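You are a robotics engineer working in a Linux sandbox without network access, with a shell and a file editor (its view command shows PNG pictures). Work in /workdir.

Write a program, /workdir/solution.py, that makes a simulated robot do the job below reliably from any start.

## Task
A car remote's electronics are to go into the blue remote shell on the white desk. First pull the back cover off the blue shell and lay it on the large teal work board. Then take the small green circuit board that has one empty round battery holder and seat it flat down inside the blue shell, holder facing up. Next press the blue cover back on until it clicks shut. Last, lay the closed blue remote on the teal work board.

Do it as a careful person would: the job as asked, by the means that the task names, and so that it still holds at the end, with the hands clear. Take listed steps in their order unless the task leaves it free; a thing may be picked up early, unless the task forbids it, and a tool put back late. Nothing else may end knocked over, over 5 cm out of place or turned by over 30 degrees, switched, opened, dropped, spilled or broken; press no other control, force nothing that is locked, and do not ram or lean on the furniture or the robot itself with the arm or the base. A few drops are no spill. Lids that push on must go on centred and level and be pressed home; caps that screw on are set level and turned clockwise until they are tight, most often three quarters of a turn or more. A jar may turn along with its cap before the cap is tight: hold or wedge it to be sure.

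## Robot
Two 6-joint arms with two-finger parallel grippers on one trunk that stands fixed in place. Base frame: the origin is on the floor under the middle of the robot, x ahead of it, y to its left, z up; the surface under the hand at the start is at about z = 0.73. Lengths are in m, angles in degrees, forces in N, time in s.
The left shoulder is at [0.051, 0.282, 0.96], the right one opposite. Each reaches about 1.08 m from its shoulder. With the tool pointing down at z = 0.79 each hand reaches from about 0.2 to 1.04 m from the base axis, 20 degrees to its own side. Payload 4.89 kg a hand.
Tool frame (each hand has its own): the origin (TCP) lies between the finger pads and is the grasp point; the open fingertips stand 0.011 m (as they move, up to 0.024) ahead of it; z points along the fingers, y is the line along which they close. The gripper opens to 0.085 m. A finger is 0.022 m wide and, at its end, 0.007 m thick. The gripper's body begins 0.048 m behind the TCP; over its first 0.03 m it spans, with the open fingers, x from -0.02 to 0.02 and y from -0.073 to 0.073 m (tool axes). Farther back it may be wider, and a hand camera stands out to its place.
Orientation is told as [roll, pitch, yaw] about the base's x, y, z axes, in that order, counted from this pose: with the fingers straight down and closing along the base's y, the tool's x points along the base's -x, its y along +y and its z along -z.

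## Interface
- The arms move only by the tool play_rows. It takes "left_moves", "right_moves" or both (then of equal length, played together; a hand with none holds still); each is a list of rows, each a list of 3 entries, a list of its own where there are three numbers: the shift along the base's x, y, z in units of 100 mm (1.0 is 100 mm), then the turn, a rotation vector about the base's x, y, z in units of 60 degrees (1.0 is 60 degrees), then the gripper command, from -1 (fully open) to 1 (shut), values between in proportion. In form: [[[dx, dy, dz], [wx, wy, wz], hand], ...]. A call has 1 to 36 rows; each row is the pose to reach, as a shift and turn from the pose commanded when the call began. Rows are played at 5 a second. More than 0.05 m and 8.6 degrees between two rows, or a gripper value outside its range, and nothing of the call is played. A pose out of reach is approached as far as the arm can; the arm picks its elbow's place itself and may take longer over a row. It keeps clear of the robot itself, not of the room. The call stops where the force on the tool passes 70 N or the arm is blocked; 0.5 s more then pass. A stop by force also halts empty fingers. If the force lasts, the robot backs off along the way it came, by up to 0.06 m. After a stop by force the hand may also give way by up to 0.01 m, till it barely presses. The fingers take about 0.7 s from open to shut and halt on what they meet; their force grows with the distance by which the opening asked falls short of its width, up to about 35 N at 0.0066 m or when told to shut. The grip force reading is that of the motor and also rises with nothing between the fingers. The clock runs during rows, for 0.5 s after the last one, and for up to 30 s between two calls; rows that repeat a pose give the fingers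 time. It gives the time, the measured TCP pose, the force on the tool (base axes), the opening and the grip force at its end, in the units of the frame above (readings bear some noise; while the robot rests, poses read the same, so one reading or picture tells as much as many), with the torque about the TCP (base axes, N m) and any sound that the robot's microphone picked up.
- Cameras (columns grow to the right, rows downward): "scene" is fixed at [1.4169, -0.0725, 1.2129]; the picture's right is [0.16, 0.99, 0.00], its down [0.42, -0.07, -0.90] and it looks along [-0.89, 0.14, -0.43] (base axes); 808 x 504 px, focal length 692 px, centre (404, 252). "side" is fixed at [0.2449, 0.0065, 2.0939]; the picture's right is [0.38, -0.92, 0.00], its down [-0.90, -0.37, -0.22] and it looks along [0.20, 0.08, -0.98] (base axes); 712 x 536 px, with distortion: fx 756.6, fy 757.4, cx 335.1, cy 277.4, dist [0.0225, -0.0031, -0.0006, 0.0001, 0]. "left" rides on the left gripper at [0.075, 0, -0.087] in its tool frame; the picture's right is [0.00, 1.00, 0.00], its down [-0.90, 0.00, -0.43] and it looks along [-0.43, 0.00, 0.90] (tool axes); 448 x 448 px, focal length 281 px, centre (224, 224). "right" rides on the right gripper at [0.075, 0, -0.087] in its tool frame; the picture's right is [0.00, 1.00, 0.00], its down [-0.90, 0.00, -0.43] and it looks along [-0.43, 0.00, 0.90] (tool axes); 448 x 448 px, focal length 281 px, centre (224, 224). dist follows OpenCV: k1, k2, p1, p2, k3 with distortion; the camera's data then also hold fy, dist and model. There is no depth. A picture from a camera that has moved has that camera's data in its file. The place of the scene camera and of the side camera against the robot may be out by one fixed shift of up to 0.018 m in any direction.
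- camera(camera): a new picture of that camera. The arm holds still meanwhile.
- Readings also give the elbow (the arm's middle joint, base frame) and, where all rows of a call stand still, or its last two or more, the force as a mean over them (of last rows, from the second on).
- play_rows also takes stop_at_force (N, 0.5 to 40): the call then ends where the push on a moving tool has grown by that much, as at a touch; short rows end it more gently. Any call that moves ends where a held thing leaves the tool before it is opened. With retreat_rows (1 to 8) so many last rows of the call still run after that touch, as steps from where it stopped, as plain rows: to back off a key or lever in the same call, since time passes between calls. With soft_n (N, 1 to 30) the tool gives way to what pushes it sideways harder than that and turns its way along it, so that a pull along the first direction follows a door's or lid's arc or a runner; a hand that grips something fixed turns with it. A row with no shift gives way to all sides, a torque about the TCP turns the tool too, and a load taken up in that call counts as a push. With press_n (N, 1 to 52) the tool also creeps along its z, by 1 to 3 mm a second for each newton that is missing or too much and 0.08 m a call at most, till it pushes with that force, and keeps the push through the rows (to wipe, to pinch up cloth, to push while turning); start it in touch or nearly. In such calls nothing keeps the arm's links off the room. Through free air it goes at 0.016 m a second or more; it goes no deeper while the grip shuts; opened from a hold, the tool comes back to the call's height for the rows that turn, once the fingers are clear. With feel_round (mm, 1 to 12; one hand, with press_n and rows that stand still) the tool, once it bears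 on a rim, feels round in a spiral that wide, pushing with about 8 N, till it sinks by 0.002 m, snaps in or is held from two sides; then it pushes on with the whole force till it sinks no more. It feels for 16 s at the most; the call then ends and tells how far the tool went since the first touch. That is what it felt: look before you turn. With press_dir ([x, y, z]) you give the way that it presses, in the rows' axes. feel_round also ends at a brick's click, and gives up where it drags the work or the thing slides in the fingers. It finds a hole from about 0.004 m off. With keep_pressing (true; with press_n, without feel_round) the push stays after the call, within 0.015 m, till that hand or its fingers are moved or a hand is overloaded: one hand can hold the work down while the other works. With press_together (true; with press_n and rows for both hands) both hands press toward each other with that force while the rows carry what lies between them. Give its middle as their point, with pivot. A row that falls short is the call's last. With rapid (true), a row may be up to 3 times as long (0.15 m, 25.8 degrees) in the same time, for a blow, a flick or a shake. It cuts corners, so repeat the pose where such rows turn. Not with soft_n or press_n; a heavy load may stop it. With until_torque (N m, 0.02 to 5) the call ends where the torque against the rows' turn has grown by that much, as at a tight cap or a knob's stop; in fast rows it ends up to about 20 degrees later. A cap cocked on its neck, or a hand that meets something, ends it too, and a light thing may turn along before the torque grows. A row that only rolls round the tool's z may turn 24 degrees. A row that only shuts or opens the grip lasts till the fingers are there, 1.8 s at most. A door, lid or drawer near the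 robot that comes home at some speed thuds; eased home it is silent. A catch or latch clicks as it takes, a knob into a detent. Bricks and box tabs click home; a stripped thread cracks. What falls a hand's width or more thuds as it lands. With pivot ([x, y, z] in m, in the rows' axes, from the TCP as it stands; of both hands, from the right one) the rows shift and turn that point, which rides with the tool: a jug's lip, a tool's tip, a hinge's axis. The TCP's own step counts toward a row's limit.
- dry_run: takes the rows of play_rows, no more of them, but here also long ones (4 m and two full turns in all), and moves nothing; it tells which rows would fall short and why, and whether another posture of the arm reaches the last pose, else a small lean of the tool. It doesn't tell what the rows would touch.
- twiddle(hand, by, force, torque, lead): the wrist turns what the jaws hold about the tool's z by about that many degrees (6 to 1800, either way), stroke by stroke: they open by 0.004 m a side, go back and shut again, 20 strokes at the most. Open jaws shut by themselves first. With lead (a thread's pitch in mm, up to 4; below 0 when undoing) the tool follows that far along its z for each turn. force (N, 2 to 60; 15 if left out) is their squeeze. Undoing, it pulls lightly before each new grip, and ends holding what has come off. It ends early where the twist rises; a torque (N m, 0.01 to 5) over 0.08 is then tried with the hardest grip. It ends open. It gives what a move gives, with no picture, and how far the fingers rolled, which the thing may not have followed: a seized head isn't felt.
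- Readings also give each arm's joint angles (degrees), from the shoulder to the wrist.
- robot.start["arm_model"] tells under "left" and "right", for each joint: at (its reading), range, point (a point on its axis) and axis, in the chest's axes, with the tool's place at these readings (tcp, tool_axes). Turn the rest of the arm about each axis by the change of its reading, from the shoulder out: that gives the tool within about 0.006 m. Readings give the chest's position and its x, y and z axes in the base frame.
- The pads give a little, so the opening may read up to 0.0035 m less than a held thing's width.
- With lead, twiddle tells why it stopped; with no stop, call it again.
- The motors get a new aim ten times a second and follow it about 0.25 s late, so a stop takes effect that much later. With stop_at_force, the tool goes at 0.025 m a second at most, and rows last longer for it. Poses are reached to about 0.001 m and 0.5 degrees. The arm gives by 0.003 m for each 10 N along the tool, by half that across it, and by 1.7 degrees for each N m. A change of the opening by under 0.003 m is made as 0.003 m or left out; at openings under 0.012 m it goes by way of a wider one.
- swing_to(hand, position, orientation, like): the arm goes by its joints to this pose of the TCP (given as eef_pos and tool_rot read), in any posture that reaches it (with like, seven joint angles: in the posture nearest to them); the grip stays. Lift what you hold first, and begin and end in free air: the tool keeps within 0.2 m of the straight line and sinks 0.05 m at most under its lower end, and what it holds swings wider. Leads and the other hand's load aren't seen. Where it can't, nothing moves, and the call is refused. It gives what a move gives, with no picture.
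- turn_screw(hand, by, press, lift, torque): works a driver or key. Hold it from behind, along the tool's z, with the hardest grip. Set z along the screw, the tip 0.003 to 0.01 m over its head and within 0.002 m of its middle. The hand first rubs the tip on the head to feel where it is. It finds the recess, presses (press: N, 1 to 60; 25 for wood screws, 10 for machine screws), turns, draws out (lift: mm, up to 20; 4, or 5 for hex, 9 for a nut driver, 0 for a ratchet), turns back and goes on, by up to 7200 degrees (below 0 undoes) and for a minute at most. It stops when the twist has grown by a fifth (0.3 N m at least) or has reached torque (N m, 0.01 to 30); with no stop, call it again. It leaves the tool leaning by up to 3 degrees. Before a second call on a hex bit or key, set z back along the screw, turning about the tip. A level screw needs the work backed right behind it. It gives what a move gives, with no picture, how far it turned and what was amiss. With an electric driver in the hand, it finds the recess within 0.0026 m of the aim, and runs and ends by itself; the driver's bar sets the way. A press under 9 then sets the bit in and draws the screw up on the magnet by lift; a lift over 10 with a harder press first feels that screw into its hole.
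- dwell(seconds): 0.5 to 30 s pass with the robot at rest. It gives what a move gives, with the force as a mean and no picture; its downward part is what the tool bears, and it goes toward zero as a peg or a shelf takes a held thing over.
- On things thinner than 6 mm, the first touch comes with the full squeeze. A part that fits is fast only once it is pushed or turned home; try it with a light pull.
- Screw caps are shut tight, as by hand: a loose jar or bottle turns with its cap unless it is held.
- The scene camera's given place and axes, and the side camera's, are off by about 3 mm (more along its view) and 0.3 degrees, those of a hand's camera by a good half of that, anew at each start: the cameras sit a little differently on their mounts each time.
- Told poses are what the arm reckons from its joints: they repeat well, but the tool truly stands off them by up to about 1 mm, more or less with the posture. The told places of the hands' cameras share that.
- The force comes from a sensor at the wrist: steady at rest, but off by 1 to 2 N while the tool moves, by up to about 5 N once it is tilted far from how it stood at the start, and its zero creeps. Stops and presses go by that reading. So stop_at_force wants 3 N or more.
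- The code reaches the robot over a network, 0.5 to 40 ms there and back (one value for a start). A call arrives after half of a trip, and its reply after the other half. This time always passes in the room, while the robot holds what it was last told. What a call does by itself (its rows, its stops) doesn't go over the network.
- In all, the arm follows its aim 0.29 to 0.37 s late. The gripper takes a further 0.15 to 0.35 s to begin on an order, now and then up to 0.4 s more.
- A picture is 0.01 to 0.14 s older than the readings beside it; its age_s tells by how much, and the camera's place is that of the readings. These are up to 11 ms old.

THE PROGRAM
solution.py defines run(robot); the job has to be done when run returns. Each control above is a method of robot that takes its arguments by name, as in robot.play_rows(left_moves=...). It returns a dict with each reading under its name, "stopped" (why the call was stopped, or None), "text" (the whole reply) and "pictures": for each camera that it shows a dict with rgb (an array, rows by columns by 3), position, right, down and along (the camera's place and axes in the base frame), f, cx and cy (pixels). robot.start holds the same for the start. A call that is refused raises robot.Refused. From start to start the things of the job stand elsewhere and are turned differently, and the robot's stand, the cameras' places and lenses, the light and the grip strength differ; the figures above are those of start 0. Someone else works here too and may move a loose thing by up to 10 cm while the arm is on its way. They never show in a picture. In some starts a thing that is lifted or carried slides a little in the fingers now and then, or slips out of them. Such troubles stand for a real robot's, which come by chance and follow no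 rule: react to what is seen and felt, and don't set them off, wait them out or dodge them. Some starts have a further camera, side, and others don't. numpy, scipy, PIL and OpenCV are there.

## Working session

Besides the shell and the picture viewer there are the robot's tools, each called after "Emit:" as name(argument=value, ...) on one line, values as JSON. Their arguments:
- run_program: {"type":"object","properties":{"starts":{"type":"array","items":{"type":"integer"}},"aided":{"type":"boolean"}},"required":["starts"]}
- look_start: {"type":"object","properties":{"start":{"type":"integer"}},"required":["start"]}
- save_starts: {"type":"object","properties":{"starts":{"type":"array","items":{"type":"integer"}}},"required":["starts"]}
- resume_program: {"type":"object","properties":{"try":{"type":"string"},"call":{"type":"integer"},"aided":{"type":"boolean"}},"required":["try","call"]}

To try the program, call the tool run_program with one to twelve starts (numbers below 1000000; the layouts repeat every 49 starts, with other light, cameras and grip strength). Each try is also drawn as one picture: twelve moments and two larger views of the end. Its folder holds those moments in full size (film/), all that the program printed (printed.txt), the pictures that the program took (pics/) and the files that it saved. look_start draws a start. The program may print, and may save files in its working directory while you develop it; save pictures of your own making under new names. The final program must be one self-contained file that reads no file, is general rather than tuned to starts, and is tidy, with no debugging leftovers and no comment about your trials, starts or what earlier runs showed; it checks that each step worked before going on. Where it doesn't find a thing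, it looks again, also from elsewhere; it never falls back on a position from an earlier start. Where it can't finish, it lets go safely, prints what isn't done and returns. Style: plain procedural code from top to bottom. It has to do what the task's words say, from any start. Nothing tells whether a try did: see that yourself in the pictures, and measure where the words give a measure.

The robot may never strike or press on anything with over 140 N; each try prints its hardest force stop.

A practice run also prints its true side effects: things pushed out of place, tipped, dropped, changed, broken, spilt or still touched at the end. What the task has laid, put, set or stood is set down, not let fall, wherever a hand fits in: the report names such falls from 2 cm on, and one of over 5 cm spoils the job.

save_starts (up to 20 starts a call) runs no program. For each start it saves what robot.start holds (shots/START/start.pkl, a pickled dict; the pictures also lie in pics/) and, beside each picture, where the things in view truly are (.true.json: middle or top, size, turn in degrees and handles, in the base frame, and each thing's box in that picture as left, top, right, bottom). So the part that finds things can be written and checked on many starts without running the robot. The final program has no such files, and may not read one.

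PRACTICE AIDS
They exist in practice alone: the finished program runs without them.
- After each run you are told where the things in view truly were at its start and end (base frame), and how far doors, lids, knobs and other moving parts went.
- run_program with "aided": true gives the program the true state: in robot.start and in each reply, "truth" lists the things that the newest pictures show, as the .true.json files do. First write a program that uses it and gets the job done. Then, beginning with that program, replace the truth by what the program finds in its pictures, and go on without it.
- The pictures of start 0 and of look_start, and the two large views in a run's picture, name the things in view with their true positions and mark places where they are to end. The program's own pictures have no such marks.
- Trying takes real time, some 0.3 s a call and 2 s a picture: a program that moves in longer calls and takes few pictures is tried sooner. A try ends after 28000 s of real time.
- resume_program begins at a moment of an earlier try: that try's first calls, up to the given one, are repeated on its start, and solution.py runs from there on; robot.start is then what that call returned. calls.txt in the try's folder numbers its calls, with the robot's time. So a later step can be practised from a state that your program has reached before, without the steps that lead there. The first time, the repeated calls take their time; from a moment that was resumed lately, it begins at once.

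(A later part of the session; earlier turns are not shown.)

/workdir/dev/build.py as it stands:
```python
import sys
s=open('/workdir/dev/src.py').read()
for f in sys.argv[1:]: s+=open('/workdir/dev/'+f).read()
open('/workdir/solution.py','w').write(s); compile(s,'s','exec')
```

Emit:
run_program(starts=[4,6,7,8], aided=true)

```text
start 4: the program ran to its end; ended at 483 s after 334 calls; force stops 0; side effects: none; picture: runs/025_start4/film.png
truly, at the start (base frame, m): new remote shell middle [0.537, -0.09, 0.735], turned -180.0 degrees; work board middle [0.584, 0.202, 0.736], turned 83.0 degrees; grey remote's circuit board middle [0.49, -0.211, 0.732], turned 61.0 degrees; blue remote's front shell top [0.53, -0.09, 0.736], turned -180.0 degrees; cell tester button middle [0.621, -0.365, 0.755], slid to -0.0 (shut 0.0, open 0.002); signal tester button middle [0.636, -0.275, 0.755], slid to -0.0 (shut 0.0, open 0.002); cell tester middle [0.615, -0.365, 0.742], turned -90.0 degrees; signal tester middle [0.63, -0.275, 0.741], turned -90.0 degrees; coin cell middle [0.492, -0.315, 0.736], turned -90.0 degrees; small plastic bag middle [0.513, 0.215, 0.744]; coin cell middle [0.489, -0.345, 0.736], turned -90.0 degrees; cell tray middle [0.49, -0.345, 0.733], turned 90.0 degrees; coin cell middle [0.492, -0.375, 0.736], turned -90.0 degrees; used cell pot middle [0.722, -0.39, 0.753], turned -90.0 degrees; bag of spare parts middle [0.702, 0.379, 0.771]; remote shell middle [0.557, -0.469, 0.741], turned 176.0 degrees
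truly, at the end (base frame, m): new remote shell middle [0.493, 0.063, 0.747], turned -179.0 degrees; work board middle [0.584, 0.202, 0.736], turned 83.0 degrees; grey remote's circuit board middle [0.486, 0.063, 0.75], turned -180.0 degrees; blue remote's front shell top [0.486, 0.063, 0.748], turned -179.0 degrees; open plastic bag middle [0.5, 0.405, 0.789]; small plastic bag middle [0.508, 0.298, 0.744]; small plastic bag middle [0.513, 0.215, 0.744]; coin cell middle [0.492, -0.375, 0.736], turned -90.0 degrees; remote shell middle [0.557, -0.469, 0.741], turned 176.0 degrees; coin cell middle [0.489, -0.345, 0.736], turned -90.0 degrees; cell tray middle [0.49, -0.345, 0.733], turned 90.0 degrees; cell tester button middle [0.621, -0.365, 0.755], slid to -0.0 (shut 0.0, open 0.002); coin cell middle [0.492, -0.315, 0.736], turned -90.0 degrees; remote shell middle [0.557, -0.527, 0.741], turned 1.0 degrees; cell tester middle [0.615, -0.365, 0.742], turned -90.0 degrees; spares box latch middle [0.508, -0.585, 0.757], turned to -0.0 degrees (shut 0.0, open 80.0)
truly, parts that move: cell tester button slides from 0 (shut) to 2 (open) mm: -0 at the start, -0 to -0 on the way, -0 at the end; signal tester button slides from 0 (shut) to 2 (open) mm: -0 at the start, -0 to -0 on the way, -0 at the end; spares box latch turns from 0 (shut) to 80 (open) degrees: -0 at the start, -0 to -0 on the way, -0 at the end; spares box lid turns from 0 (shut) to 175 (open) degrees: -0 at the start, -0 to -0 on the way, -0 at the end; grey remote cell clip slides from 0 (shut) to 3 (open) mm: -0 at the start, -0 to -0 on the way, -0 at the end
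The closed remote lies on the work board.

start 6: the program ran to its end; ended at 445 s after 300 calls; force stops 0; side effects: none; picture: runs/025_start6/film.png
truly, at the start (base frame, m): new remote shell middle [0.537, -0.14, 0.735], turned -180.0 degrees; work board middle [0.573, 0.188, 0.736], turned -180.0 degrees; grey remote's circuit board middle [0.47, -0.063, 0.732], turned 1.0 degrees; blue remote's front shell top [0.53, -0.14, 0.736], turned -180.0 degrees; bag of spare parts middle [0.7, 0.328, 0.772]; open plastic bag middle [0.5, 0.357, 0.789]; small plastic bag middle [0.508, 0.248, 0.744]; signal tester button middle [0.636, -0.325, 0.755], slid to -0.0 (shut 0.0, open 0.002); small plastic bag middle [0.513, 0.165, 0.744]; signal tester middle [0.63, -0.325, 0.741], turned -90.0 degrees; cell tester button middle [0.621, -0.415, 0.755], slid to -0.0 (shut 0.0, open 0.002); plastic job tag middle [0.632, -0.23, 0.731], turned -94.0 degrees; coin cell middle [0.492, -0.365, 0.736], turned -90.0 degrees; cell tester middle [0.615, -0.415, 0.742], turned -90.0 degrees; coin cell middle [0.489, -0.395, 0.736], turned -90.0 degrees; plastic job tag middle [0.679, -0.218, 0.731], turned -87.0 degrees
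truly, at the end (base frame, m): new remote shell middle [0.638, 0.093, 0.747], turned 180.0 degrees; work board middle [0.573, 0.188, 0.736], turned -180.0 degrees; grey remote's circuit board middle [0.631, 0.093, 0.75], turned 180.0 degrees; blue remote's front shell top [0.631, 0.093, 0.748], turned 180.0 degrees; open plastic bag middle [0.5, 0.357, 0.789]; small plastic bag middle [0.508, 0.248, 0.744]; coin cell middle [0.492, -0.425, 0.736], turned -90.0 degrees; coin cell middle [0.489, -0.395, 0.736], turned -90.0 degrees; cell tray middle [0.49, -0.395, 0.733], turned 90.0 degrees; coin cell middle [0.492, -0.365, 0.736], turned -90.0 degrees; cell tester button middle [0.621, -0.415, 0.755], slid to -0.0 (shut 0.0, open 0.002); small plastic bag middle [0.513, 0.165, 0.744]; remote shell middle [0.557, -0.519, 0.741], turned 176.0 degrees; cell tester middle [0.615, -0.415, 0.742], turned -90.0 degrees; signal tester button middle [0.636, -0.325, 0.755], slid to -0.0 (shut 0.0, open 0.002); bag of spare parts middle [0.7, 0.328, 0.772]
truly, parts that move: signal tester button slides from 0 (shut) to 2 (open) mm: -0 at the start, -0 to -0 on the way, -0 at the end; cell tester button slides from 0 (shut) to 2 (open) mm: -0 at the start, -0 to -0 on the way, -0 at the end; grey remote cell clip slides from 0 (shut) to 3 (open) mm: -0 at the start, -0 to -0 on the way, -0 at the end
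Setback: the fingers had no room beside the cover
The closed remote lies on the work board.

start 7: the program ran to its end; ended at 351 s after 250 calls; force stops 0; side effects: none; picture: runs/025_start7/film.png
truly, at the start (base frame, m): new remote shell middle [0.587, -0.09, 0.735], turned -180.0 degrees; work board middle [0.496, 0.18, 0.736], turned 176.0 degrees; grey remote's circuit board middle [0.558, -0.224, 0.732], turned -123.0 degrees; blue remote's front shell top [0.58, -0.09, 0.736], turned -180.0 degrees; signal tester button middle [0.686, -0.275, 0.755], slid to -0.0 (shut 0.0, open 0.002); coin cell middle [0.542, -0.315, 0.736], turned -90.0 degrees; signal tester middle [0.68, -0.275, 0.741], turned -90.0 degrees; small plastic bag middle [0.563, 0.215, 0.744]; coin cell middle [0.539, -0.345, 0.736], turned -90.0 degrees; cell tray middle [0.54, -0.345, 0.733], turned 90.0 degrees; cell tester button middle [0.671, -0.365, 0.755], slid to -0.0 (shut 0.0, open 0.002); bag of spare parts middle [0.751, 0.379, 0.763]; plastic job tag middle [0.682, -0.18, 0.731], turned -94.0 degrees; coin cell middle [0.542, -0.375, 0.736], turned -90.0 degrees; small plastic bag middle [0.558, 0.298, 0.744]; cell tester middle [0.665, -0.365, 0.742], turned -90.0 degrees
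truly, at the end (base frame, m): new remote shell middle [0.589, 0.078, 0.747], turned 180.0 degrees; work board middle [0.496, 0.18, 0.736], turned 176.0 degrees; grey remote's circuit board middle [0.582, 0.078, 0.75], turned -180.0 degrees; blue remote's front shell top [0.582, 0.078, 0.748], turned 180.0 degrees; small plastic bag middle [0.558, 0.298, 0.744]; open plastic bag middle [0.55, 0.405, 0.777]; small plastic bag middle [0.563, 0.215, 0.744]; coin cell middle [0.542, -0.375, 0.736], turned -90.0 degrees; coin cell middle [0.539, -0.345, 0.736], turned -90.0 degrees; cell tray middle [0.54, -0.345, 0.733], turned 90.0 degrees; remote shell middle [0.607, -0.469, 0.741], turned 176.0 degrees; coin cell middle [0.542, -0.315, 0.736], turned -90.0 degrees; remote shell middle [0.607, -0.527, 0.741], turned 1.0 degrees; spares box latch middle [0.557, -0.585, 0.757], turned to -0.0 degrees (shut 0.0, open 80.0); cell tester button middle [0.671, -0.365, 0.755], slid to -0.0 (shut 0.0, open 0.002); cell tester middle [0.665, -0.365, 0.742], turned -90.0 degrees
truly, parts that move: signal tester button slides from 0 (shut) to 2 (open) mm: -0 at the start, -0 to -0 on the way, -0 at the end; cell tester button slides from 0 (shut) to 2 (open) mm: -0 at the start, -0 to -0 on the way, -0 at the end; spares box latch turns from 0 (shut) to 80 (open) degrees: -0 at the start, -0 to -0 on the way, -0 at the end; spares box lid turns from 0 (shut) to 175 (open) degrees: -0 at the start, -0 to -0 on the way, -0 at the end; grey remote cell clip slides from 0 (shut) to 3 (open) mm: -0 at the start, -0 to -0 on the way, -0 at the end
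Setback: stopped in row 3 (left hand): the held thing left the tool; t
The closed remote lies on the work board.

start 8: the program ran to its end; ended at 321 s after 202 calls; force stops 0; side effects: none; picture: runs/025_start8/film.png
truly, at the start (base frame, m): new remote shell middle [0.587, -0.09, 0.735], turned -180.0 degrees; work board middle [0.606, 0.293, 0.736], turned 178.0 degrees; grey remote's circuit board middle [0.579, -0.172, 0.732], turned -94.0 degrees; blue remote's front shell top [0.58, -0.09, 0.736], turned -180.0 degrees; coin cell middle [0.542, -0.315, 0.736], turned -90.0 degrees; coin cell middle [0.539, -0.345, 0.736], turned -90.0 degrees; signal tester button middle [0.686, -0.275, 0.755], slid to -0.0 (shut 0.0, open 0.002); cell tray middle [0.54, -0.345, 0.733], turned 90.0 degrees; coin cell middle [0.542, -0.375, 0.736], turned -90.0 degrees; signal tester middle [0.68, -0.275, 0.741], turned -90.0 degrees; cell tester button middle [0.671, -0.365, 0.755], slid to -0.0 (shut 0.0, open 0.002); cell tester middle [0.665, -0.365, 0.742], turned -90.0 degrees; plastic job tag middle [0.682, -0.18, 0.731], turned -94.0 degrees; remote back cover middle [0.58, -0.09, 0.742], turned -180.0 degrees; small plastic bag middle [0.563, 0.215, 0.744]; small plastic bag middle [0.558, 0.298, 0.744]
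truly, at the end (base frame, m): new remote shell middle [0.766, 0.186, 0.747], turned -180.0 degrees; work board middle [0.606, 0.293, 0.736], turned 178.0 degrees; grey remote's circuit board middle [0.759, 0.186, 0.75], turned -179.0 degrees; blue remote's front shell top [0.759, 0.186, 0.748], turned -180.0 degrees; open plastic bag middle [0.55, 0.405, 0.789]; small plastic bag middle [0.558, 0.298, 0.744]; small plastic bag middle [0.563, 0.215, 0.744]; coin cell middle [0.542, -0.375, 0.736], turned -90.0 degrees; coin cell middle [0.539, -0.345, 0.736], turned -90.0 degrees; cell tray middle [0.54, -0.345, 0.733], turned 90.0 degrees; remote shell middle [0.607, -0.469, 0.741], turned 176.0 degrees; coin cell middle [0.542, -0.315, 0.736], turned -90.0 degrees; remote shell middle [0.607, -0.527, 0.741], turned 1.0 degrees; spares box latch middle [0.557, -0.585, 0.757], turned to -0.0 degrees (shut 0.0, open 80.0); cell tester button middle [0.671, -0.365, 0.755], slid to -0.0 (shut 0.0, open 0.002); cell tester middle [0.665, -0.365, 0.742], turned -90.0 degrees
truly, parts that move: signal tester button slides from 0 (shut) to 2 (open) mm: -0 at the start, -0 to -0 on the way, -0 at the end; cell tester button slides from 0 (shut) to 2 (open) mm: -0 at the start, -0 to -0 on the way, -0 at the end; spares box lid turns from 0 (shut) to 175 (open) degrees: -0 at the start, -0 to -0 on the way, -0 at the end; grey remote cell clip slides from 0 (shut) to 3 (open) mm: -0 at the start, -0 to -0 on the way, -0 at the end; spares box latch turns from 0 (shut) to 80 (open) degrees: -0 at the start, -0 to -0 on the way, -0 at the end
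The closed remote lies on the work board.
```

```bash
cd /workdir; for s in 4 6 7 8; do echo == $s; grep -E "DROP|\*\*|placed|T\[|not meas|around F" runs/025_start$s/log.txt | cut -c1-190; done
```

```text
== 4
52 p12 DROP cover  [524.2 -82.2 793.7] cover [529.  -88.  730.3 145. ] 0 pcb [ 490. -211.  730.   61.] 0 shell [529. -88. 730. 145.] 0
52 p12 ** Setback: drop 1 cover
116 p22 DROP cover open [530.   40.5 799.5] cover [526.    7.  733.3 154. ] 0 pcb [ 490. -211.  730.   61.] 0 shell [531. -89. 759. 125.] 0
116 p22 ** Setback: drop 2 cover
252 p49 DROP pcb open [ 473.8 -190.8  784.8] pcb [ 482. -209.  730.   87.] 0 shell [ 468. -124.  730. -180.] 0
252 p49 ** Setback: drop 3 pcb
294 p60 DROP pcb open [ 454.5 -185.4  785.4] pcb [ 471. -202.  730.  117.] 0 shell [ 468. -124.  730. -180.] 0
294 p60 ** Setback: drop 4 pcb
355 p78 placed z 762.3 cover [ 584.    86.   733.3 -180. ] 0 pcb [ 468. -123.  736.  179.] 0 shell [ 468. -124.  730. -180.] 0
410 p90 placed z 763.3 cover [ 469.  -123.   731.3 -180. ] 0 pcb [ 469. -123.  736. -180.] 0 shell [ 469. -123.  730. -180.] 0
483 p104 ** The closed remote lies on the work board.
== 6
180 p34 placed z 762.4 cover [ 632.    95.   733.3 -180. ] 0 pcb [ 530. -140.  736. -180.] 0 shell [ 530. -139.  730. -180.] 0
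223 p42 DROP cover open [ 570.7 -194.7  784.6] cover [ 580.  -185.   723.3  178. ] 1 pcb [ 530. -140.  736. -180.] 0 shell [ 530. -139.  730. -180.] 0
223 p42 ** Setback: drop 1 cover
275 p51 ** Setback: the fingers had no room beside the cover
372 p73 placed z 764.0 cover [ 530.  -138.   731.3 -155. ] 0 pcb [ 530. -138.  736. -155.] 0 shell [ 530. -138.  730. -155.] 0
445 p87 ** The closed remote lies on the work board.
== 7
100 p13 ** Setback: stopped in row 3 (left hand): the held thing left the tool; the commanded pose is now the measured one
168 p34 DROP pcb open [ 528.6 -152.5  785. ] cover [ 597.    77.   733.3 -180. ] 0 pcb [ 516. -165.  730.   12.] 0 shell [580. -95. 730. 128.] 0
168 p34 ** Setback: drop 1 pcb
221 p50 placed z 762.4 cover [ 597.    77.   733.3 -180. ] 0 pcb [580. -94. 736. 129.] 0 shell [580. -95. 730. 128.] 0
275 p64 placed z 763.5 cover [580.  -95.  731.3 128. ] 0 pcb [580. -94. 736. 129.] 0 shell [580. -95. 730. 128.] 0
351 p78 ** The closed remote lies on the work board.
== 8
192 p34 placed z 761.5 pcb [ 581.  -90.  736. -180.] 0 shell [ 581.  -89.  730. -180.] 0
246 p44 placed z 763.2 cover [ 581.   -89.   731.3 -180. ] 0 pcb [ 581.  -90.  736. -180.] 0 shell [ 581.  -89.  730. -180.] 0
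321 p58 ** The closed remote lies on the work board.
```

```bash
cd /workdir; sed -n '/DROP/,$p' runs/025_start6/log.txt | cut -c1-170 | head -20
```

```text
223 p42 DROP cover open [ 570.7 -194.7  784.6] cover [ 580.  -185.   723.3  178. ] 1 pcb [ 530. -140.  736. -180.] 0 shell [ 530. -139.  730. -180.] 0
223 p42 ** Setback: drop 1 cover
238 p47 free board [ 631.5   95.5  742.  -180. ]
244 p50 grasp cover [ 579.4 -183.9  722.   178. ] err [-0.6  1.1 -1.3 -0. ] tilt 1 shift [ 0.5  0.1 -3.7]
262 p51 free desk [ 624.5 -112.2  730.  -180. ]
275 p51 ** Setback: the fingers had no room beside the cover
286 p55 free board [ 629.5   95.6  742.  -180. ]
292 p58 grasp cover [ 600.3 -151.2  722.  -179.2] err [-0.7  0.8 -0.3 -0.2] tilt 1 shift [ 0.5  0.1 -3.7]
311 p59 picked cover [ 599.8 -151.5  751.3 -178.8] err [-1.2  0.5 -1.   0.2] tilt 1 w 39.6
327 p62 board 1.00 cover [ 629.3   96.6  732.9 -179.6] err [-1.7  0.6 -0.4  0.4] tilt 0
331 p65 grasp cover [ 629.4   96.6  732.7 -179.6] err [-1.6  0.6 -0.6  0.4] tilt 0 shift [ 0.5  0.1 -3.7]
351 p66 picked cover [ 629.6   96.3  750.9 -179.6] err [-1.4  0.3 -0.4  0.4] tilt 0 w 39.6
360 p70 around True 1.00 [ 0.  -0.4  6.1 -0.3] z 735.1 [0. 0.] 0
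360 p70 sight shell [ 529.  -136.4  729.  -155. ] err [-1.   1.6 -1.  -0. ] tilt 0
364 p71 held cover [ 529.4 -135.3  734.9 -155.2] err [-0.6  1.7 -0.4 -0.2] tilt 0
365 p72 held cover [ 528.9 -136.9  734.8 -155.2] err [-1.1  1.1 -0.5 -0.2] tilt 0
366 p73 held cover [ 528.7 -136.6  735.8 -155.2] err [-1.3  1.4 -0.5 -0.2] tilt 1
372 p73 placed z 764.0 cover [ 530.  -138.   731.3 -155. ] 0 pcb [ 530. -138.  736. -155.] 0 shell [ 530. -138.  730. -155.] 0
386 p76 ['heard: click, click'] {'press_n': 12} F [-1.4, 0.9, 7.2]
388 p76 ['heard: snap'] {'press_n': 16} F [-2.4, 1.7, 11.3]
```

View /workdir/runs/025_start6/film.png

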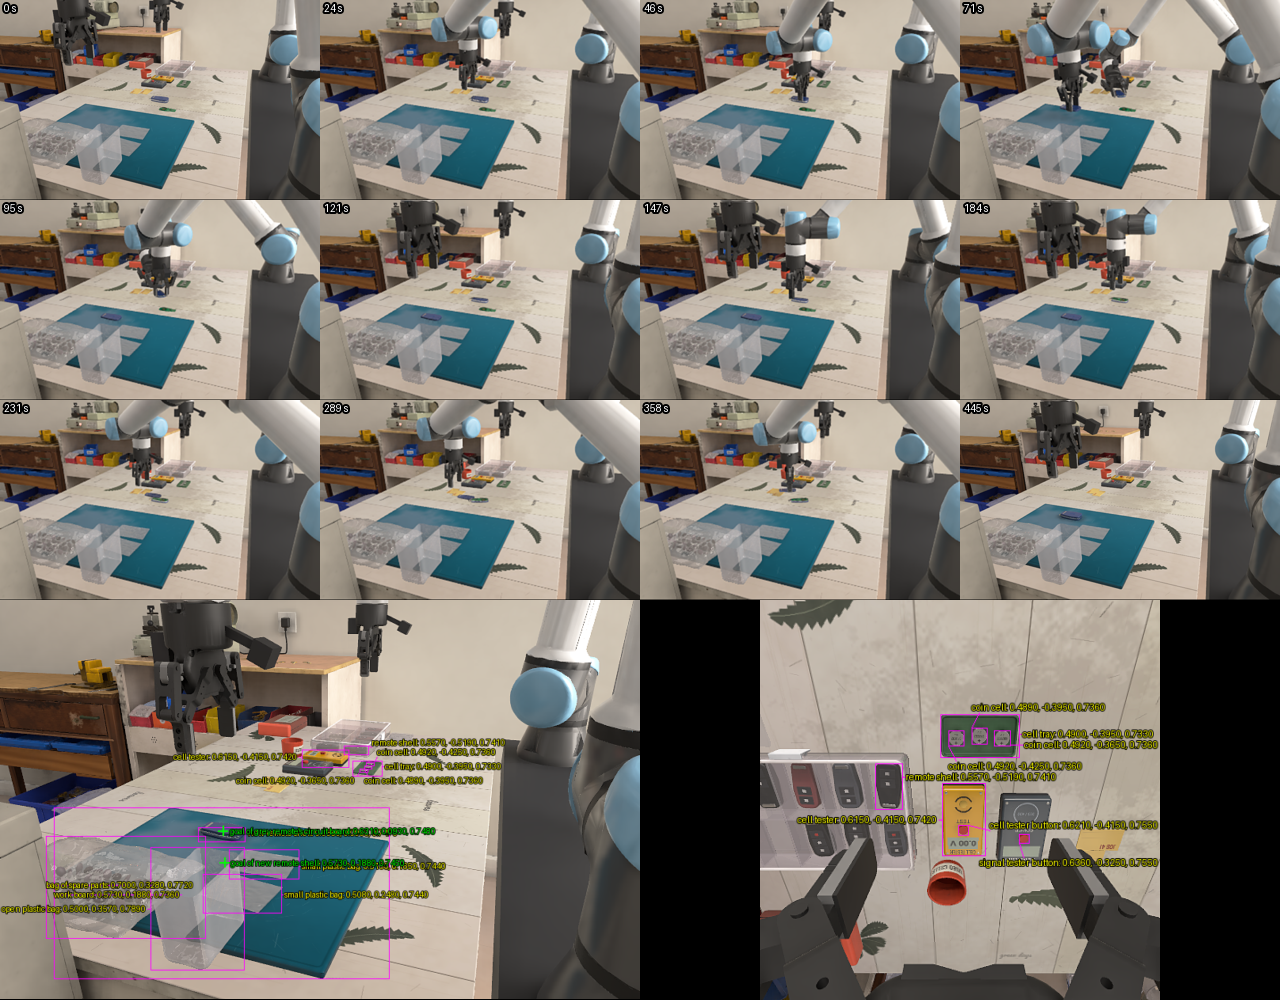

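```bash
cd /workdir/dev; python3 build.py wrap.py
```

```text
(no output)
```

Emit:
run_program(starts=[9,10,11,13,14,15,16,18], aided=true)

```text
start 9: the program ran to its end; ended at 309 s after 207 calls; force stops 0; side effects: none; picture: runs/026_start9/film.png
truly, at the start (base frame, m): new remote shell middle [0.587, -0.04, 0.735], turned -180.0 degrees; work board middle [0.654, 0.262, 0.736], turned -95.0 degrees; grey remote's circuit board middle [0.495, -0.161, 0.732], turned 86.0 degrees; blue remote's front shell top [0.58, -0.04, 0.736], turned -180.0 degrees; signal tester button middle [0.686, -0.225, 0.755], slid to -0.0 (shut 0.0, open 0.002); cell tester button middle [0.671, -0.315, 0.755], slid to -0.0 (shut 0.0, open 0.002); signal tester middle [0.68, -0.225, 0.741], turned -90.0 degrees; cell tester middle [0.665, -0.315, 0.742], turned -90.0 degrees; used cell pot middle [0.772, -0.34, 0.753], turned -90.0 degrees; thin coin cell middle [0.772, -0.328, 0.735], turned -90.0 degrees; plastic job tag middle [0.682, -0.13, 0.731], turned -94.0 degrees; plastic job tag middle [0.729, -0.118, 0.731], turned -87.0 degrees; thin coin cell middle [0.772, -0.352, 0.735], turned -90.0 degrees; coin cell middle [0.542, -0.265, 0.736], turned -90.0 degrees; bag of spare parts middle [0.751, 0.428, 0.772]; open plastic bag middle [0.55, 0.455, 0.789]
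truly, at the end (base frame, m): new remote shell middle [0.599, 0.116, 0.747], turned 179.0 degrees; work board middle [0.654, 0.262, 0.736], turned -95.0 degrees; grey remote's circuit board middle [0.593, 0.116, 0.75], turned 179.0 degrees; blue remote's front shell top [0.593, 0.116, 0.748], turned 179.0 degrees; small plastic bag middle [0.563, 0.265, 0.744]; small plastic bag middle [0.558, 0.348, 0.744]; spares box latch middle [0.557, -0.535, 0.757], turned to -0.0 degrees (shut 0.0, open 80.0); remote shell middle [0.607, -0.419, 0.741], turned 176.0 degrees; open plastic bag middle [0.55, 0.455, 0.789]; coin cell middle [0.542, -0.325, 0.736], turned -90.0 degrees; remote shell middle [0.607, -0.477, 0.741], turned 1.0 degrees; coin cell middle [0.539, -0.295, 0.736], turned -90.0 degrees; cell tray middle [0.54, -0.295, 0.733], turned 90.0 degrees; spares box lid middle [0.65, -0.535, 0.766], turned to -0.0 degrees (shut 0.0, open 175.0); remote shell middle [0.607, -0.535, 0.741], turned -3.0 degrees; remote back cover middle [0.593, 0.116, 0.754], turned 180.0 degrees
truly, parts that move: signal tester button slides from 0 (shut) to 2 (open) mm: -0 at the start, -0 to -0 on the way, -0 at the end; cell tester button slides from 0 (shut) to 2 (open) mm: -0 at the start, -0 to -0 on the way, -0 at the end; spares box latch turns from 0 (shut) to 80 (open) degrees: -0 at the start, -0 to -0 on the way, -0 at the end; spares box lid turns from 0 (shut) to 175 (open) degrees: -0 at the start, -0 to -0 on the way, -0 at the end; grey remote cell clip slides from 0 (shut) to 3 (open) mm: -0 at the start, -0 to -0 on the way, -0 at the end
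The closed remote lies on the work board.

start 10: the program ran to its end; ended at 763 s after 529 calls; force stops 0; side effects: none; picture: runs/026_start10/film.png
truly, at the start (base frame, m): new remote shell middle [0.587, -0.04, 0.735], turned -180.0 degrees; work board middle [0.549, 0.257, 0.736], turned 161.0 degrees; grey remote's circuit board middle [0.522, -0.129, 0.732], turned -99.0 degrees; blue remote's front shell top [0.58, -0.04, 0.736], turned -180.0 degrees; signal tester button middle [0.686, -0.225, 0.755], slid to -0.0 (shut 0.0, open 0.002); cell tester button middle [0.671, -0.315, 0.755], slid to -0.0 (shut 0.0, open 0.002); signal tester middle [0.68, -0.225, 0.741], turned -90.0 degrees; cell tester middle [0.665, -0.315, 0.742], turned -90.0 degrees; small plastic bag middle [0.563, 0.265, 0.744]; coin cell middle [0.542, -0.265, 0.736], turned -90.0 degrees; bag of spare parts middle [0.752, 0.431, 0.762]; coin cell middle [0.539, -0.295, 0.736], turned -90.0 degrees; small plastic bag middle [0.558, 0.348, 0.744]; cell tray middle [0.54, -0.295, 0.733], turned 90.0 degrees; coin cell middle [0.542, -0.325, 0.736], turned -90.0 degrees; plastic job tag middle [0.682, -0.13, 0.731], turned -94.0 degrees
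truly, at the end (base frame, m): new remote shell middle [0.638, 0.128, 0.747], turned 180.0 degrees; work board middle [0.549, 0.257, 0.736], turned 161.0 degrees; grey remote's circuit board middle [0.631, 0.127, 0.75], turned 179.0 degrees; blue remote's front shell top [0.631, 0.128, 0.748], turned 180.0 degrees; small plastic bag middle [0.563, 0.265, 0.744]; small plastic bag middle [0.558, 0.348, 0.744]; spares box latch middle [0.557, -0.535, 0.757], turned to -0.0 degrees (shut 0.0, open 80.0); remote shell middle [0.607, -0.419, 0.741], turned 176.0 degrees; coin cell middle [0.542, -0.325, 0.736], turned -90.0 degrees; remote shell middle [0.607, -0.477, 0.741], turned 1.0 degrees; open plastic bag middle [0.553, 0.466, 0.785]; coin cell middle [0.539, -0.295, 0.736], turned -90.0 degrees; cell tray middle [0.54, -0.295, 0.733], turned 90.0 degrees; spares box lid middle [0.65, -0.535, 0.766], turned to -0.0 degrees (shut 0.0, open 175.0); remote shell middle [0.607, -0.535, 0.741], turned -3.0 degrees; remote back cover middle [0.631, 0.128, 0.754], turned 180.0 degrees
truly, parts that move: signal tester button slides from 0 (shut) to 2 (open) mm: -0 at the start, -0 to -0 on the way, -0 at the end; cell tester button slides from 0 (shut) to 2 (open) mm: -0 at the start, -0 to -0 on the way, -0 at the end; spares box latch turns from 0 (shut) to 80 (open) degrees: -0 at the start, -0 to -0 on the way, -0 at the end; spares box lid turns from 0 (shut) to 175 (open) degrees: -0 at the start, -0 to -0 on the way, -0 at the end; grey remote cell clip slides from 0 (shut) to 3 (open) mm: -0 at the start, -0 to -0 on the way, -0 at the end
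Setback: stopped in row 5 (left hand): the held thing left the tool; t
Setback: stopped in row 7 (right hand): the held thing left the tool; 
Setback: stopped in row 3 (right hand): the held thing left the tool; 
Setback: the fingers had no room beside the circuit board
Setback: stopped in row 5 (left hand): the held thing left the tool; t
Setback: the fingers had no room beside the cover
Setback: the fingers had no room beside the cover
Setback: the fingers had no room beside the cover
Setback: stopped in row 13 (left hand): the held thing left the tool; 
The closed remote lies on the work board.

start 11: the program ran to its end; ended at 313 s after 209 calls; force stops 0; side effects: none; picture: runs/026_start11/film.png
truly, at the start (base frame, m): new remote shell middle [0.637, -0.09, 0.735], turned -180.0 degrees; work board middle [0.632, 0.212, 0.736], turned 106.0 degrees; grey remote's circuit board middle [0.579, -0.218, 0.732], turned -136.0 degrees; blue remote's front shell top [0.63, -0.09, 0.736], turned -180.0 degrees; small plastic bag middle [0.613, 0.215, 0.744]; small plastic bag middle [0.608, 0.298, 0.744]; open plastic bag middle [0.599, 0.406, 0.789]; cell tester button middle [0.721, -0.365, 0.755], slid to -0.0 (shut 0.0, open 0.002); signal tester button middle [0.736, -0.275, 0.755], slid to -0.0 (shut 0.0, open 0.002); cell tester middle [0.715, -0.365, 0.742], turned -90.0 degrees; signal tester middle [0.73, -0.275, 0.741], turned -90.0 degrees; coin cell middle [0.592, -0.375, 0.736], turned -90.0 degrees; coin cell middle [0.589, -0.345, 0.736], turned -90.0 degrees; coin cell middle [0.592, -0.315, 0.736], turned -90.0 degrees; cell tray middle [0.59, -0.345, 0.733], turned 90.0 degrees; remote shell middle [0.657,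 -0.469, 0.741], turned 176.0 degrees
truly, at the end (base frame, m): new remote shell middle [0.6, 0.045, 0.747], turned -180.0 degrees; work board middle [0.632, 0.212, 0.736], turned 106.0 degrees; grey remote's circuit board middle [0.593, 0.044, 0.75], turned -180.0 degrees; blue remote's front shell top [0.593, 0.045, 0.748], turned -180.0 degrees; open plastic bag middle [0.599, 0.406, 0.789]; small plastic bag middle [0.608, 0.298, 0.744]; small plastic bag middle [0.613, 0.215, 0.744]; coin cell middle [0.592, -0.375, 0.736], turned -90.0 degrees; coin cell middle [0.589, -0.345, 0.736], turned -90.0 degrees; cell tray middle [0.59, -0.345, 0.733], turned 90.0 degrees; coin cell middle [0.592, -0.315, 0.736], turned -90.0 degrees; remote shell middle [0.657, -0.469, 0.741], turned 176.0 degrees; spares box latch middle [0.608, -0.585, 0.757], turned to -0.0 degrees (shut 0.0, open 80.0); remote shell middle [0.657, -0.527, 0.741], turned 1.0 degrees; cell tester button middle [0.721, -0.365, 0.755], slid to -0.0 (shut 0.0, open 0.002); cell tester middle [0.715, -0.365, 0.742], turned -90.0 degrees
truly, parts that move: cell tester button slides from 0 (shut) to 2 (open) mm: -0 at the start, -0 to -0 on the way, -0 at the end; signal tester button slides from 0 (shut) to 2 (open) mm: -0 at the start, -0 to -0 on the way, -0 at the end; spares box latch turns from 0 (shut) to 80 (open) degrees: -0 at the start, -0 to -0 on the way, -0 at the end; grey remote cell clip slides from 0 (shut) to 3 (open) mm: -0 at the start, -0 to -0 on the way, -0 at the end
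The closed remote lies on the work board.

start 13: the program ran to its end; ended at 368 s after 245 calls; force stops 0; side effects: none; picture: runs/026_start13/film.png
truly, at the start (base frame, m): new remote shell middle [0.587, -0.04, 0.735], turned -180.0 degrees; work board middle [0.559, 0.339, 0.736], turned 179.0 degrees; grey remote's circuit board middle [0.669, -0.017, 0.732], turned -77.0 degrees; blue remote's front shell top [0.58, -0.04, 0.736], turned -180.0 degrees; open plastic bag middle [0.55, 0.455, 0.789]; small plastic bag middle [0.558, 0.348, 0.744]; bag of spare parts middle [0.753, 0.427, 0.77]; small plastic bag middle [0.563, 0.265, 0.744]; remote back cover middle [0.58, -0.04, 0.742], turned -180.0 degrees; coin cell middle [0.542, -0.265, 0.736], turned -90.0 degrees; signal tester button middle [0.686, -0.225, 0.755], slid to -0.0 (shut 0.0, open 0.002); plastic job tag middle [0.682, -0.13, 0.731], turned -94.0 degrees; signal tester middle [0.68, -0.225, 0.741], turned -90.0 degrees; coin cell middle [0.539, -0.295, 0.736], turned -90.0 degrees; cell tray middle [0.54, -0.295, 0.733], turned 90.0 degrees; coin cell middle [0.542, -0.325, 0.736], turned -90.0 degrees
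truly, at the end (base frame, m): new remote shell middle [0.448, 0.245, 0.747], turned -180.0 degrees; work board middle [0.559, 0.339, 0.736], turned 179.0 degrees; grey remote's circuit board middle [0.441, 0.245, 0.75], turned -180.0 degrees; blue remote's front shell top [0.441, 0.244, 0.748], turned -180.0 degrees; small plastic bag middle [0.563, 0.265, 0.744]; remote back cover middle [0.441, 0.244, 0.754], turned 180.0 degrees; small plastic bag middle [0.558, 0.348, 0.744]; spares box latch middle [0.557, -0.535, 0.757], turned to -0.0 degrees (shut 0.0, open 80.0); remote shell middle [0.607, -0.419, 0.741], turned 176.0 degrees; open plastic bag middle [0.55, 0.455, 0.789]; coin cell middle [0.542, -0.325, 0.736], turned -90.0 degrees; remote shell middle [0.607, -0.477, 0.741], turned 1.0 degrees; coin cell middle [0.539, -0.295, 0.736], turned -90.0 degrees; cell tray middle [0.54, -0.295, 0.733], turned 90.0 degrees; spares box lid middle [0.65, -0.535, 0.766], turned to -0.0 degrees (shut 0.0, open 175.0); remote shell middle [0.607, -0.535, 0.741], turned -3.0 degrees
truly, parts that move: signal tester button slides from 0 (shut) to 2 (open) mm: -0 at the start, -0 to -0 on the way, -0 at the end; spares box lid turns from 0 (shut) to 175 (open) degrees: -0 at the start, -0 to -0 on the way, -0 at the end; cell tester button slides from 0 (shut) to 2 (open) mm: -0 at the start, -0 to -0 on the way, -0 at the end; grey remote cell clip slides from 0 (shut) to 3 (open) mm: -0 at the start, -0 to -0 on the way, -0 at the end; spares box latch turns from 0 (shut) to 80 (open) degrees: -0 at the start, -0 to -0 on the way, -0 at the end
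Setback: the fingers have no proper hold of the circuit board
The closed remote lies on the work board.

start 14: the program ran to its end; ended at 440 s after 300 calls; force stops 0; side effects: none; picture: runs/026_start14/film.png
truly, at the start (base frame, m): new remote shell middle [0.587, -0.09, 0.735], turned -180.0 degrees; work board middle [0.534, 0.264, 0.736], turned -103.0 degrees; grey remote's circuit board middle [0.794, -0.242, 0.732], turned -108.0 degrees; blue remote's front shell top [0.58, -0.09, 0.736], turned -180.0 degrees; cell tester button middle [0.671, -0.365, 0.755], slid to -0.0 (shut 0.0, open 0.002); small plastic bag middle [0.563, 0.215, 0.744]; cell tester middle [0.665, -0.365, 0.742], turned -90.0 degrees; signal tester button middle [0.686, -0.275, 0.755], slid to -0.0 (shut 0.0, open 0.002); signal tester middle [0.68, -0.275, 0.741], turned -90.0 degrees; used cell pot middle [0.772, -0.39, 0.753], turned -90.0 degrees; remote shell middle [0.693, -0.469, 0.741], turned 3.0 degrees; remote shell middle [0.607, -0.469, 0.741], turned 176.0 degrees; coin cell middle [0.542, -0.375, 0.736], turned -90.0 degrees; coin cell middle [0.539, -0.345, 0.736], turned -90.0 degrees; cell tray middle [0.54, -0.345, 0.733], turned 90.0 degrees; coin cell middle [0.542, -0.315, 0.736], turned -90.0 degrees
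truly, at the end (base frame, m): new remote shell middle [0.593, 0.097, 0.747], turned -180.0 degrees; work board middle [0.534, 0.264, 0.736], turned -103.0 degrees; grey remote's circuit board middle [0.585, 0.097, 0.75], turned 180.0 degrees; blue remote's front shell top [0.586, 0.097, 0.748], turned -180.0 degrees; open plastic bag middle [0.55, 0.405, 0.789]; small plastic bag middle [0.558, 0.298, 0.744]; small plastic bag middle [0.563, 0.215, 0.744]; coin cell middle [0.542, -0.375, 0.736], turned -90.0 degrees; coin cell middle [0.539, -0.345, 0.736], turned -90.0 degrees; cell tray middle [0.54, -0.345, 0.733], turned 90.0 degrees; remote shell middle [0.607, -0.469, 0.741], turned 176.0 degrees; coin cell middle [0.542, -0.315, 0.736], turned -90.0 degrees; remote shell middle [0.607, -0.527, 0.741], turned 1.0 degrees; spares box latch middle [0.557, -0.585, 0.757], turned to -0.0 degrees (shut 0.0, open 80.0); cell tester button middle [0.671, -0.365, 0.755], slid to -0.0 (shut 0.0, open 0.002); cell tester middle [0.665, -0.365, 0.742], turned -90.0 degrees
truly, parts that move: cell tester button slides from 0 (shut) to 2 (open) mm: -0 at the start, -0 to -0 on the way, -0 at the end; signal tester button slides from 0 (shut) to 2 (open) mm: -0 at the start, -0 to -0 on the way, -0 at the end; spares box latch turns from 0 (shut) to 80 (open) degrees: -0 at the start, -0 to -0 on the way, -0 at the end; spares box lid turns from 0 (shut) to 175 (open) degrees: -0 at the start, -0 to -0 on the way, -0 at the end; grey remote cell clip slides from 0 (shut) to 3 (open) mm: -0 at the start, -0 to -0 on the way, -0 at the end
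Setback: stopped in row 5 (left hand): the held thing left the tool; t
Setback: stopped in row 6 (left hand): the held thing left the tool; t
Setback: stopped in row 6 (left hand): the held thing left the tool; t
Setback: stopped in row 14 (right hand): the held thing left the tool;
The closed remote lies on the work board.

start 15: the program ran to its end; ended at 302 s after 204 calls; force stops 0; side effects: none; picture: runs/026_start15/film.png
truly, at the start (base frame, m): new remote shell middle [0.587, -0.14, 0.735], turned -180.0 degrees; work board middle [0.541, 0.19, 0.736], turned -133.0 degrees; grey remote's circuit board middle [0.56, -0.213, 0.732], turned 102.0 degrees; blue remote's front shell top [0.58, -0.14, 0.736], turned -180.0 degrees; signal tester button middle [0.686, -0.325, 0.755], slid to -0.0 (shut 0.0, open 0.002); signal tester middle [0.68, -0.325, 0.741], turned -90.0 degrees; cell tester button middle [0.671, -0.415, 0.755], slid to -0.0 (shut 0.0, open 0.002); plastic job tag middle [0.682, -0.23, 0.731], turned -94.0 degrees; cell tester middle [0.665, -0.415, 0.742], turned -90.0 degrees; plastic job tag middle [0.729, -0.218, 0.731], turned -87.0 degrees; coin cell middle [0.542, -0.365, 0.736], turned -90.0 degrees; used cell pot middle [0.772, -0.44, 0.753], turned -90.0 degrees; coin cell middle [0.539, -0.395, 0.736], turned -90.0 degrees; cell tray middle [0.54, -0.395, 0.733], turned 90.0 degrees; coin cell middle [0.542, -0.425, 0.736], turned -90.0 degrees; small plastic bag middle [0.563, 0.165, 0.744]
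truly, at the end (base frame, m): new remote shell middle [0.514, 0.017, 0.747], turned -180.0 degrees; work board middle [0.541, 0.19, 0.736], turned -133.0 degrees; grey remote's circuit board middle [0.507, 0.017, 0.75], turned -180.0 degrees; blue remote's front shell top [0.507, 0.017, 0.748], turned -180.0 degrees; open plastic bag middle [0.55, 0.355, 0.789]; small plastic bag middle [0.558, 0.248, 0.744]; coin cell middle [0.542, -0.425, 0.736], turned -90.0 degrees; coin cell middle [0.539, -0.395, 0.736], turned -90.0 degrees; cell tray middle [0.54, -0.395, 0.733], turned 90.0 degrees; coin cell middle [0.542, -0.365, 0.736], turned -90.0 degrees; small plastic bag middle [0.563, 0.165, 0.744]; remote shell middle [0.607, -0.519, 0.741], turned 176.0 degrees; cell tester button middle [0.671, -0.415, 0.755], slid to -0.0 (shut 0.0, open 0.002); cell tester middle [0.665, -0.415, 0.742], turned -90.0 degrees; remote shell middle [0.607, -0.577, 0.741], turned 1.0 degrees; signal tester button middle [0.686, -0.325, 0.755], slid to -0.0 (shut 0.0, open 0.002)
truly, parts that move: signal tester button slides from 0 (shut) to 2 (open) mm: -0 at the start, -0 to -0 on the way, -0 at the end; cell tester button slides from 0 (shut) to 2 (open) mm: -0 at the start, -0 to -0 on the way, -0 at the end; grey remote cell clip slides from 0 (shut) to 3 (open) mm: -0 at the start, -0 to -0 on the way, -0 at the end
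The closed remote lies on the work board.

start 16: the program ran to its end; ended at 304 s after 209 calls; force stops 0; side effects: none; picture: runs/026_start16/film.png
truly, at the start (base frame, m): new remote shell middle [0.587, -0.14, 0.735], turned -180.0 degrees; work board middle [0.521, 0.199, 0.736], turned -35.0 degrees; grey remote's circuit board middle [0.587, -0.225, 0.732], turned 77.0 degrees; blue remote's front shell top [0.58, -0.14, 0.736], turned -180.0 degrees; small plastic bag middle [0.563, 0.165, 0.744]; coin cell middle [0.539, -0.395, 0.736], turned -90.0 degrees; coin cell middle [0.542, -0.365, 0.736], turned -90.0 degrees; small plastic bag middle [0.558, 0.248, 0.744]; cell tray middle [0.54, -0.395, 0.733], turned 90.0 degrees; coin cell middle [0.542, -0.425, 0.736], turned -90.0 degrees; cell tester button middle [0.671, -0.415, 0.755], slid to -0.0 (shut 0.0, open 0.002); cell tester middle [0.665, -0.415, 0.742], turned -90.0 degrees; signal tester button middle [0.686, -0.325, 0.755], slid to -0.0 (shut 0.0, open 0.002); remote shell middle [0.607, -0.519, 0.741], turned 176.0 degrees; signal tester middle [0.68, -0.325, 0.741], turned -90.0 degrees; open plastic bag middle [0.55, 0.355, 0.789]
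truly, at the end (base frame, m): new remote shell middle [0.596, 0.036, 0.747], turned -180.0 degrees; work board middle [0.521, 0.199, 0.736], turned -35.0 degrees; grey remote's circuit board middle [0.589, 0.036, 0.75], turned 180.0 degrees; blue remote's front shell top [0.589, 0.036, 0.748], turned -180.0 degrees; open plastic bag middle [0.55, 0.355, 0.789]; small plastic bag middle [0.558, 0.248, 0.744]; coin cell middle [0.542, -0.425, 0.736], turned -90.0 degrees; coin cell middle [0.539, -0.395, 0.736], turned -90.0 degrees; cell tray middle [0.54, -0.395, 0.733], turned 90.0 degrees; coin cell middle [0.542, -0.365, 0.736], turned -90.0 degrees; small plastic bag middle [0.563, 0.165, 0.744]; remote shell middle [0.607, -0.519, 0.741], turned 176.0 degrees; cell tester button middle [0.671, -0.415, 0.755], slid to -0.0 (shut 0.0, open 0.002); cell tester middle [0.665, -0.415, 0.742], turned -90.0 degrees; remote shell middle [0.607, -0.577, 0.741], turned 1.0 degrees; signal tester button middle [0.686, -0.325, 0.755], slid to -0.0 (shut 0.0, open 0.002)
truly, parts that move: cell tester button slides from 0 (shut) to 2 (open) mm: -0 at the start, -0 to -0 on the way, -0 at the end; signal tester button slides from 0 (shut) to 2 (open) mm: -0 at the start, -0 to -0 on the way, -0 at the end; spares box latch turns from 0 (shut) to 80 (open) degrees: -0 at the start, -0 to -0 on the way, -0 at the end; grey remote cell clip slides from 0 (shut) to 3 (open) mm: -0 at the start, -0 to -0 on the way, -0 at the end
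The closed remote lies on the work board.

start 18: the program ran to its end; ended at 309 s after 208 calls; force stops 0; side effects: none; picture: runs/026_start18/film.png
truly, at the start (base frame, m): new remote shell middle [0.587, -0.14, 0.735], turned -180.0 degrees; work board middle [0.558, 0.217, 0.736], turned 51.0 degrees; grey remote's circuit board middle [0.62, -0.212, 0.732], turned 62.0 degrees; blue remote's front shell top [0.58, -0.14, 0.736], turned -180.0 degrees; signal tester button middle [0.686, -0.325, 0.755], slid to -0.0 (shut 0.0, open 0.002); small plastic bag middle [0.563, 0.165, 0.744]; cell tester button middle [0.671, -0.415, 0.755], slid to -0.0 (shut 0.0, open 0.002); signal tester middle [0.68, -0.325, 0.741], turned -90.0 degrees; cell tester middle [0.665, -0.415, 0.742], turned -90.0 degrees; small plastic bag middle [0.558, 0.248, 0.744]; bag of spare parts middle [0.752, 0.329, 0.769]; used cell pot middle [0.772, -0.44, 0.753], turned -90.0 degrees; open plastic bag middle [0.55, 0.355, 0.789]; thin coin cell middle [0.772, -0.428, 0.735], turned -90.0 degrees; coin cell middle [0.542, -0.365, 0.736], turned -90.0 degrees; coin cell middle [0.539, -0.395, 0.736], turned -90.0 degrees
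truly, at the end (base frame, m): new remote shell middle [0.544, 0.042, 0.747], turned 180.0 degrees; work board middle [0.558, 0.217, 0.736], turned 51.0 degrees; grey remote's circuit board middle [0.537, 0.043, 0.75], turned 180.0 degrees; blue remote's front shell top [0.538, 0.042, 0.748], turned 180.0 degrees; open plastic bag middle [0.55, 0.355, 0.789]; small plastic bag middle [0.558, 0.248, 0.744]; coin cell middle [0.542, -0.425, 0.736], turned -90.0 degrees; coin cell middle [0.539, -0.395, 0.736], turned -90.0 degrees; cell tray middle [0.54, -0.395, 0.733], turned 90.0 degrees; coin cell middle [0.542, -0.365, 0.736], turned -90.0 degrees; small plastic bag middle [0.563, 0.165, 0.744]; remote shell middle [0.607, -0.519, 0.741], turned 176.0 degrees; cell tester button middle [0.671, -0.415, 0.755], slid to -0.0 (shut 0.0, open 0.002); cell tester middle [0.665, -0.415, 0.742], turned -90.0 degrees; remote shell middle [0.607, -0.577, 0.741], turned 1.0 degrees; signal tester button middle [0.686, -0.325, 0.755], slid to -0.0 (shut 0.0, open 0.002)
truly, parts that move: signal tester button slides from 0 (shut) to 2 (open) mm: -0 at the start, -0 to -0 on the way, -0 at the end; cell tester button slides from 0 (shut) to 2 (open) mm: -0 at the start, -0 to -0 on the way, -0 at the end; grey remote cell clip slides from 0 (shut) to 3 (open) mm: -0 at the start, -0 to -0 on the way, -0 at the end
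The closed remote lies on the work board.
```

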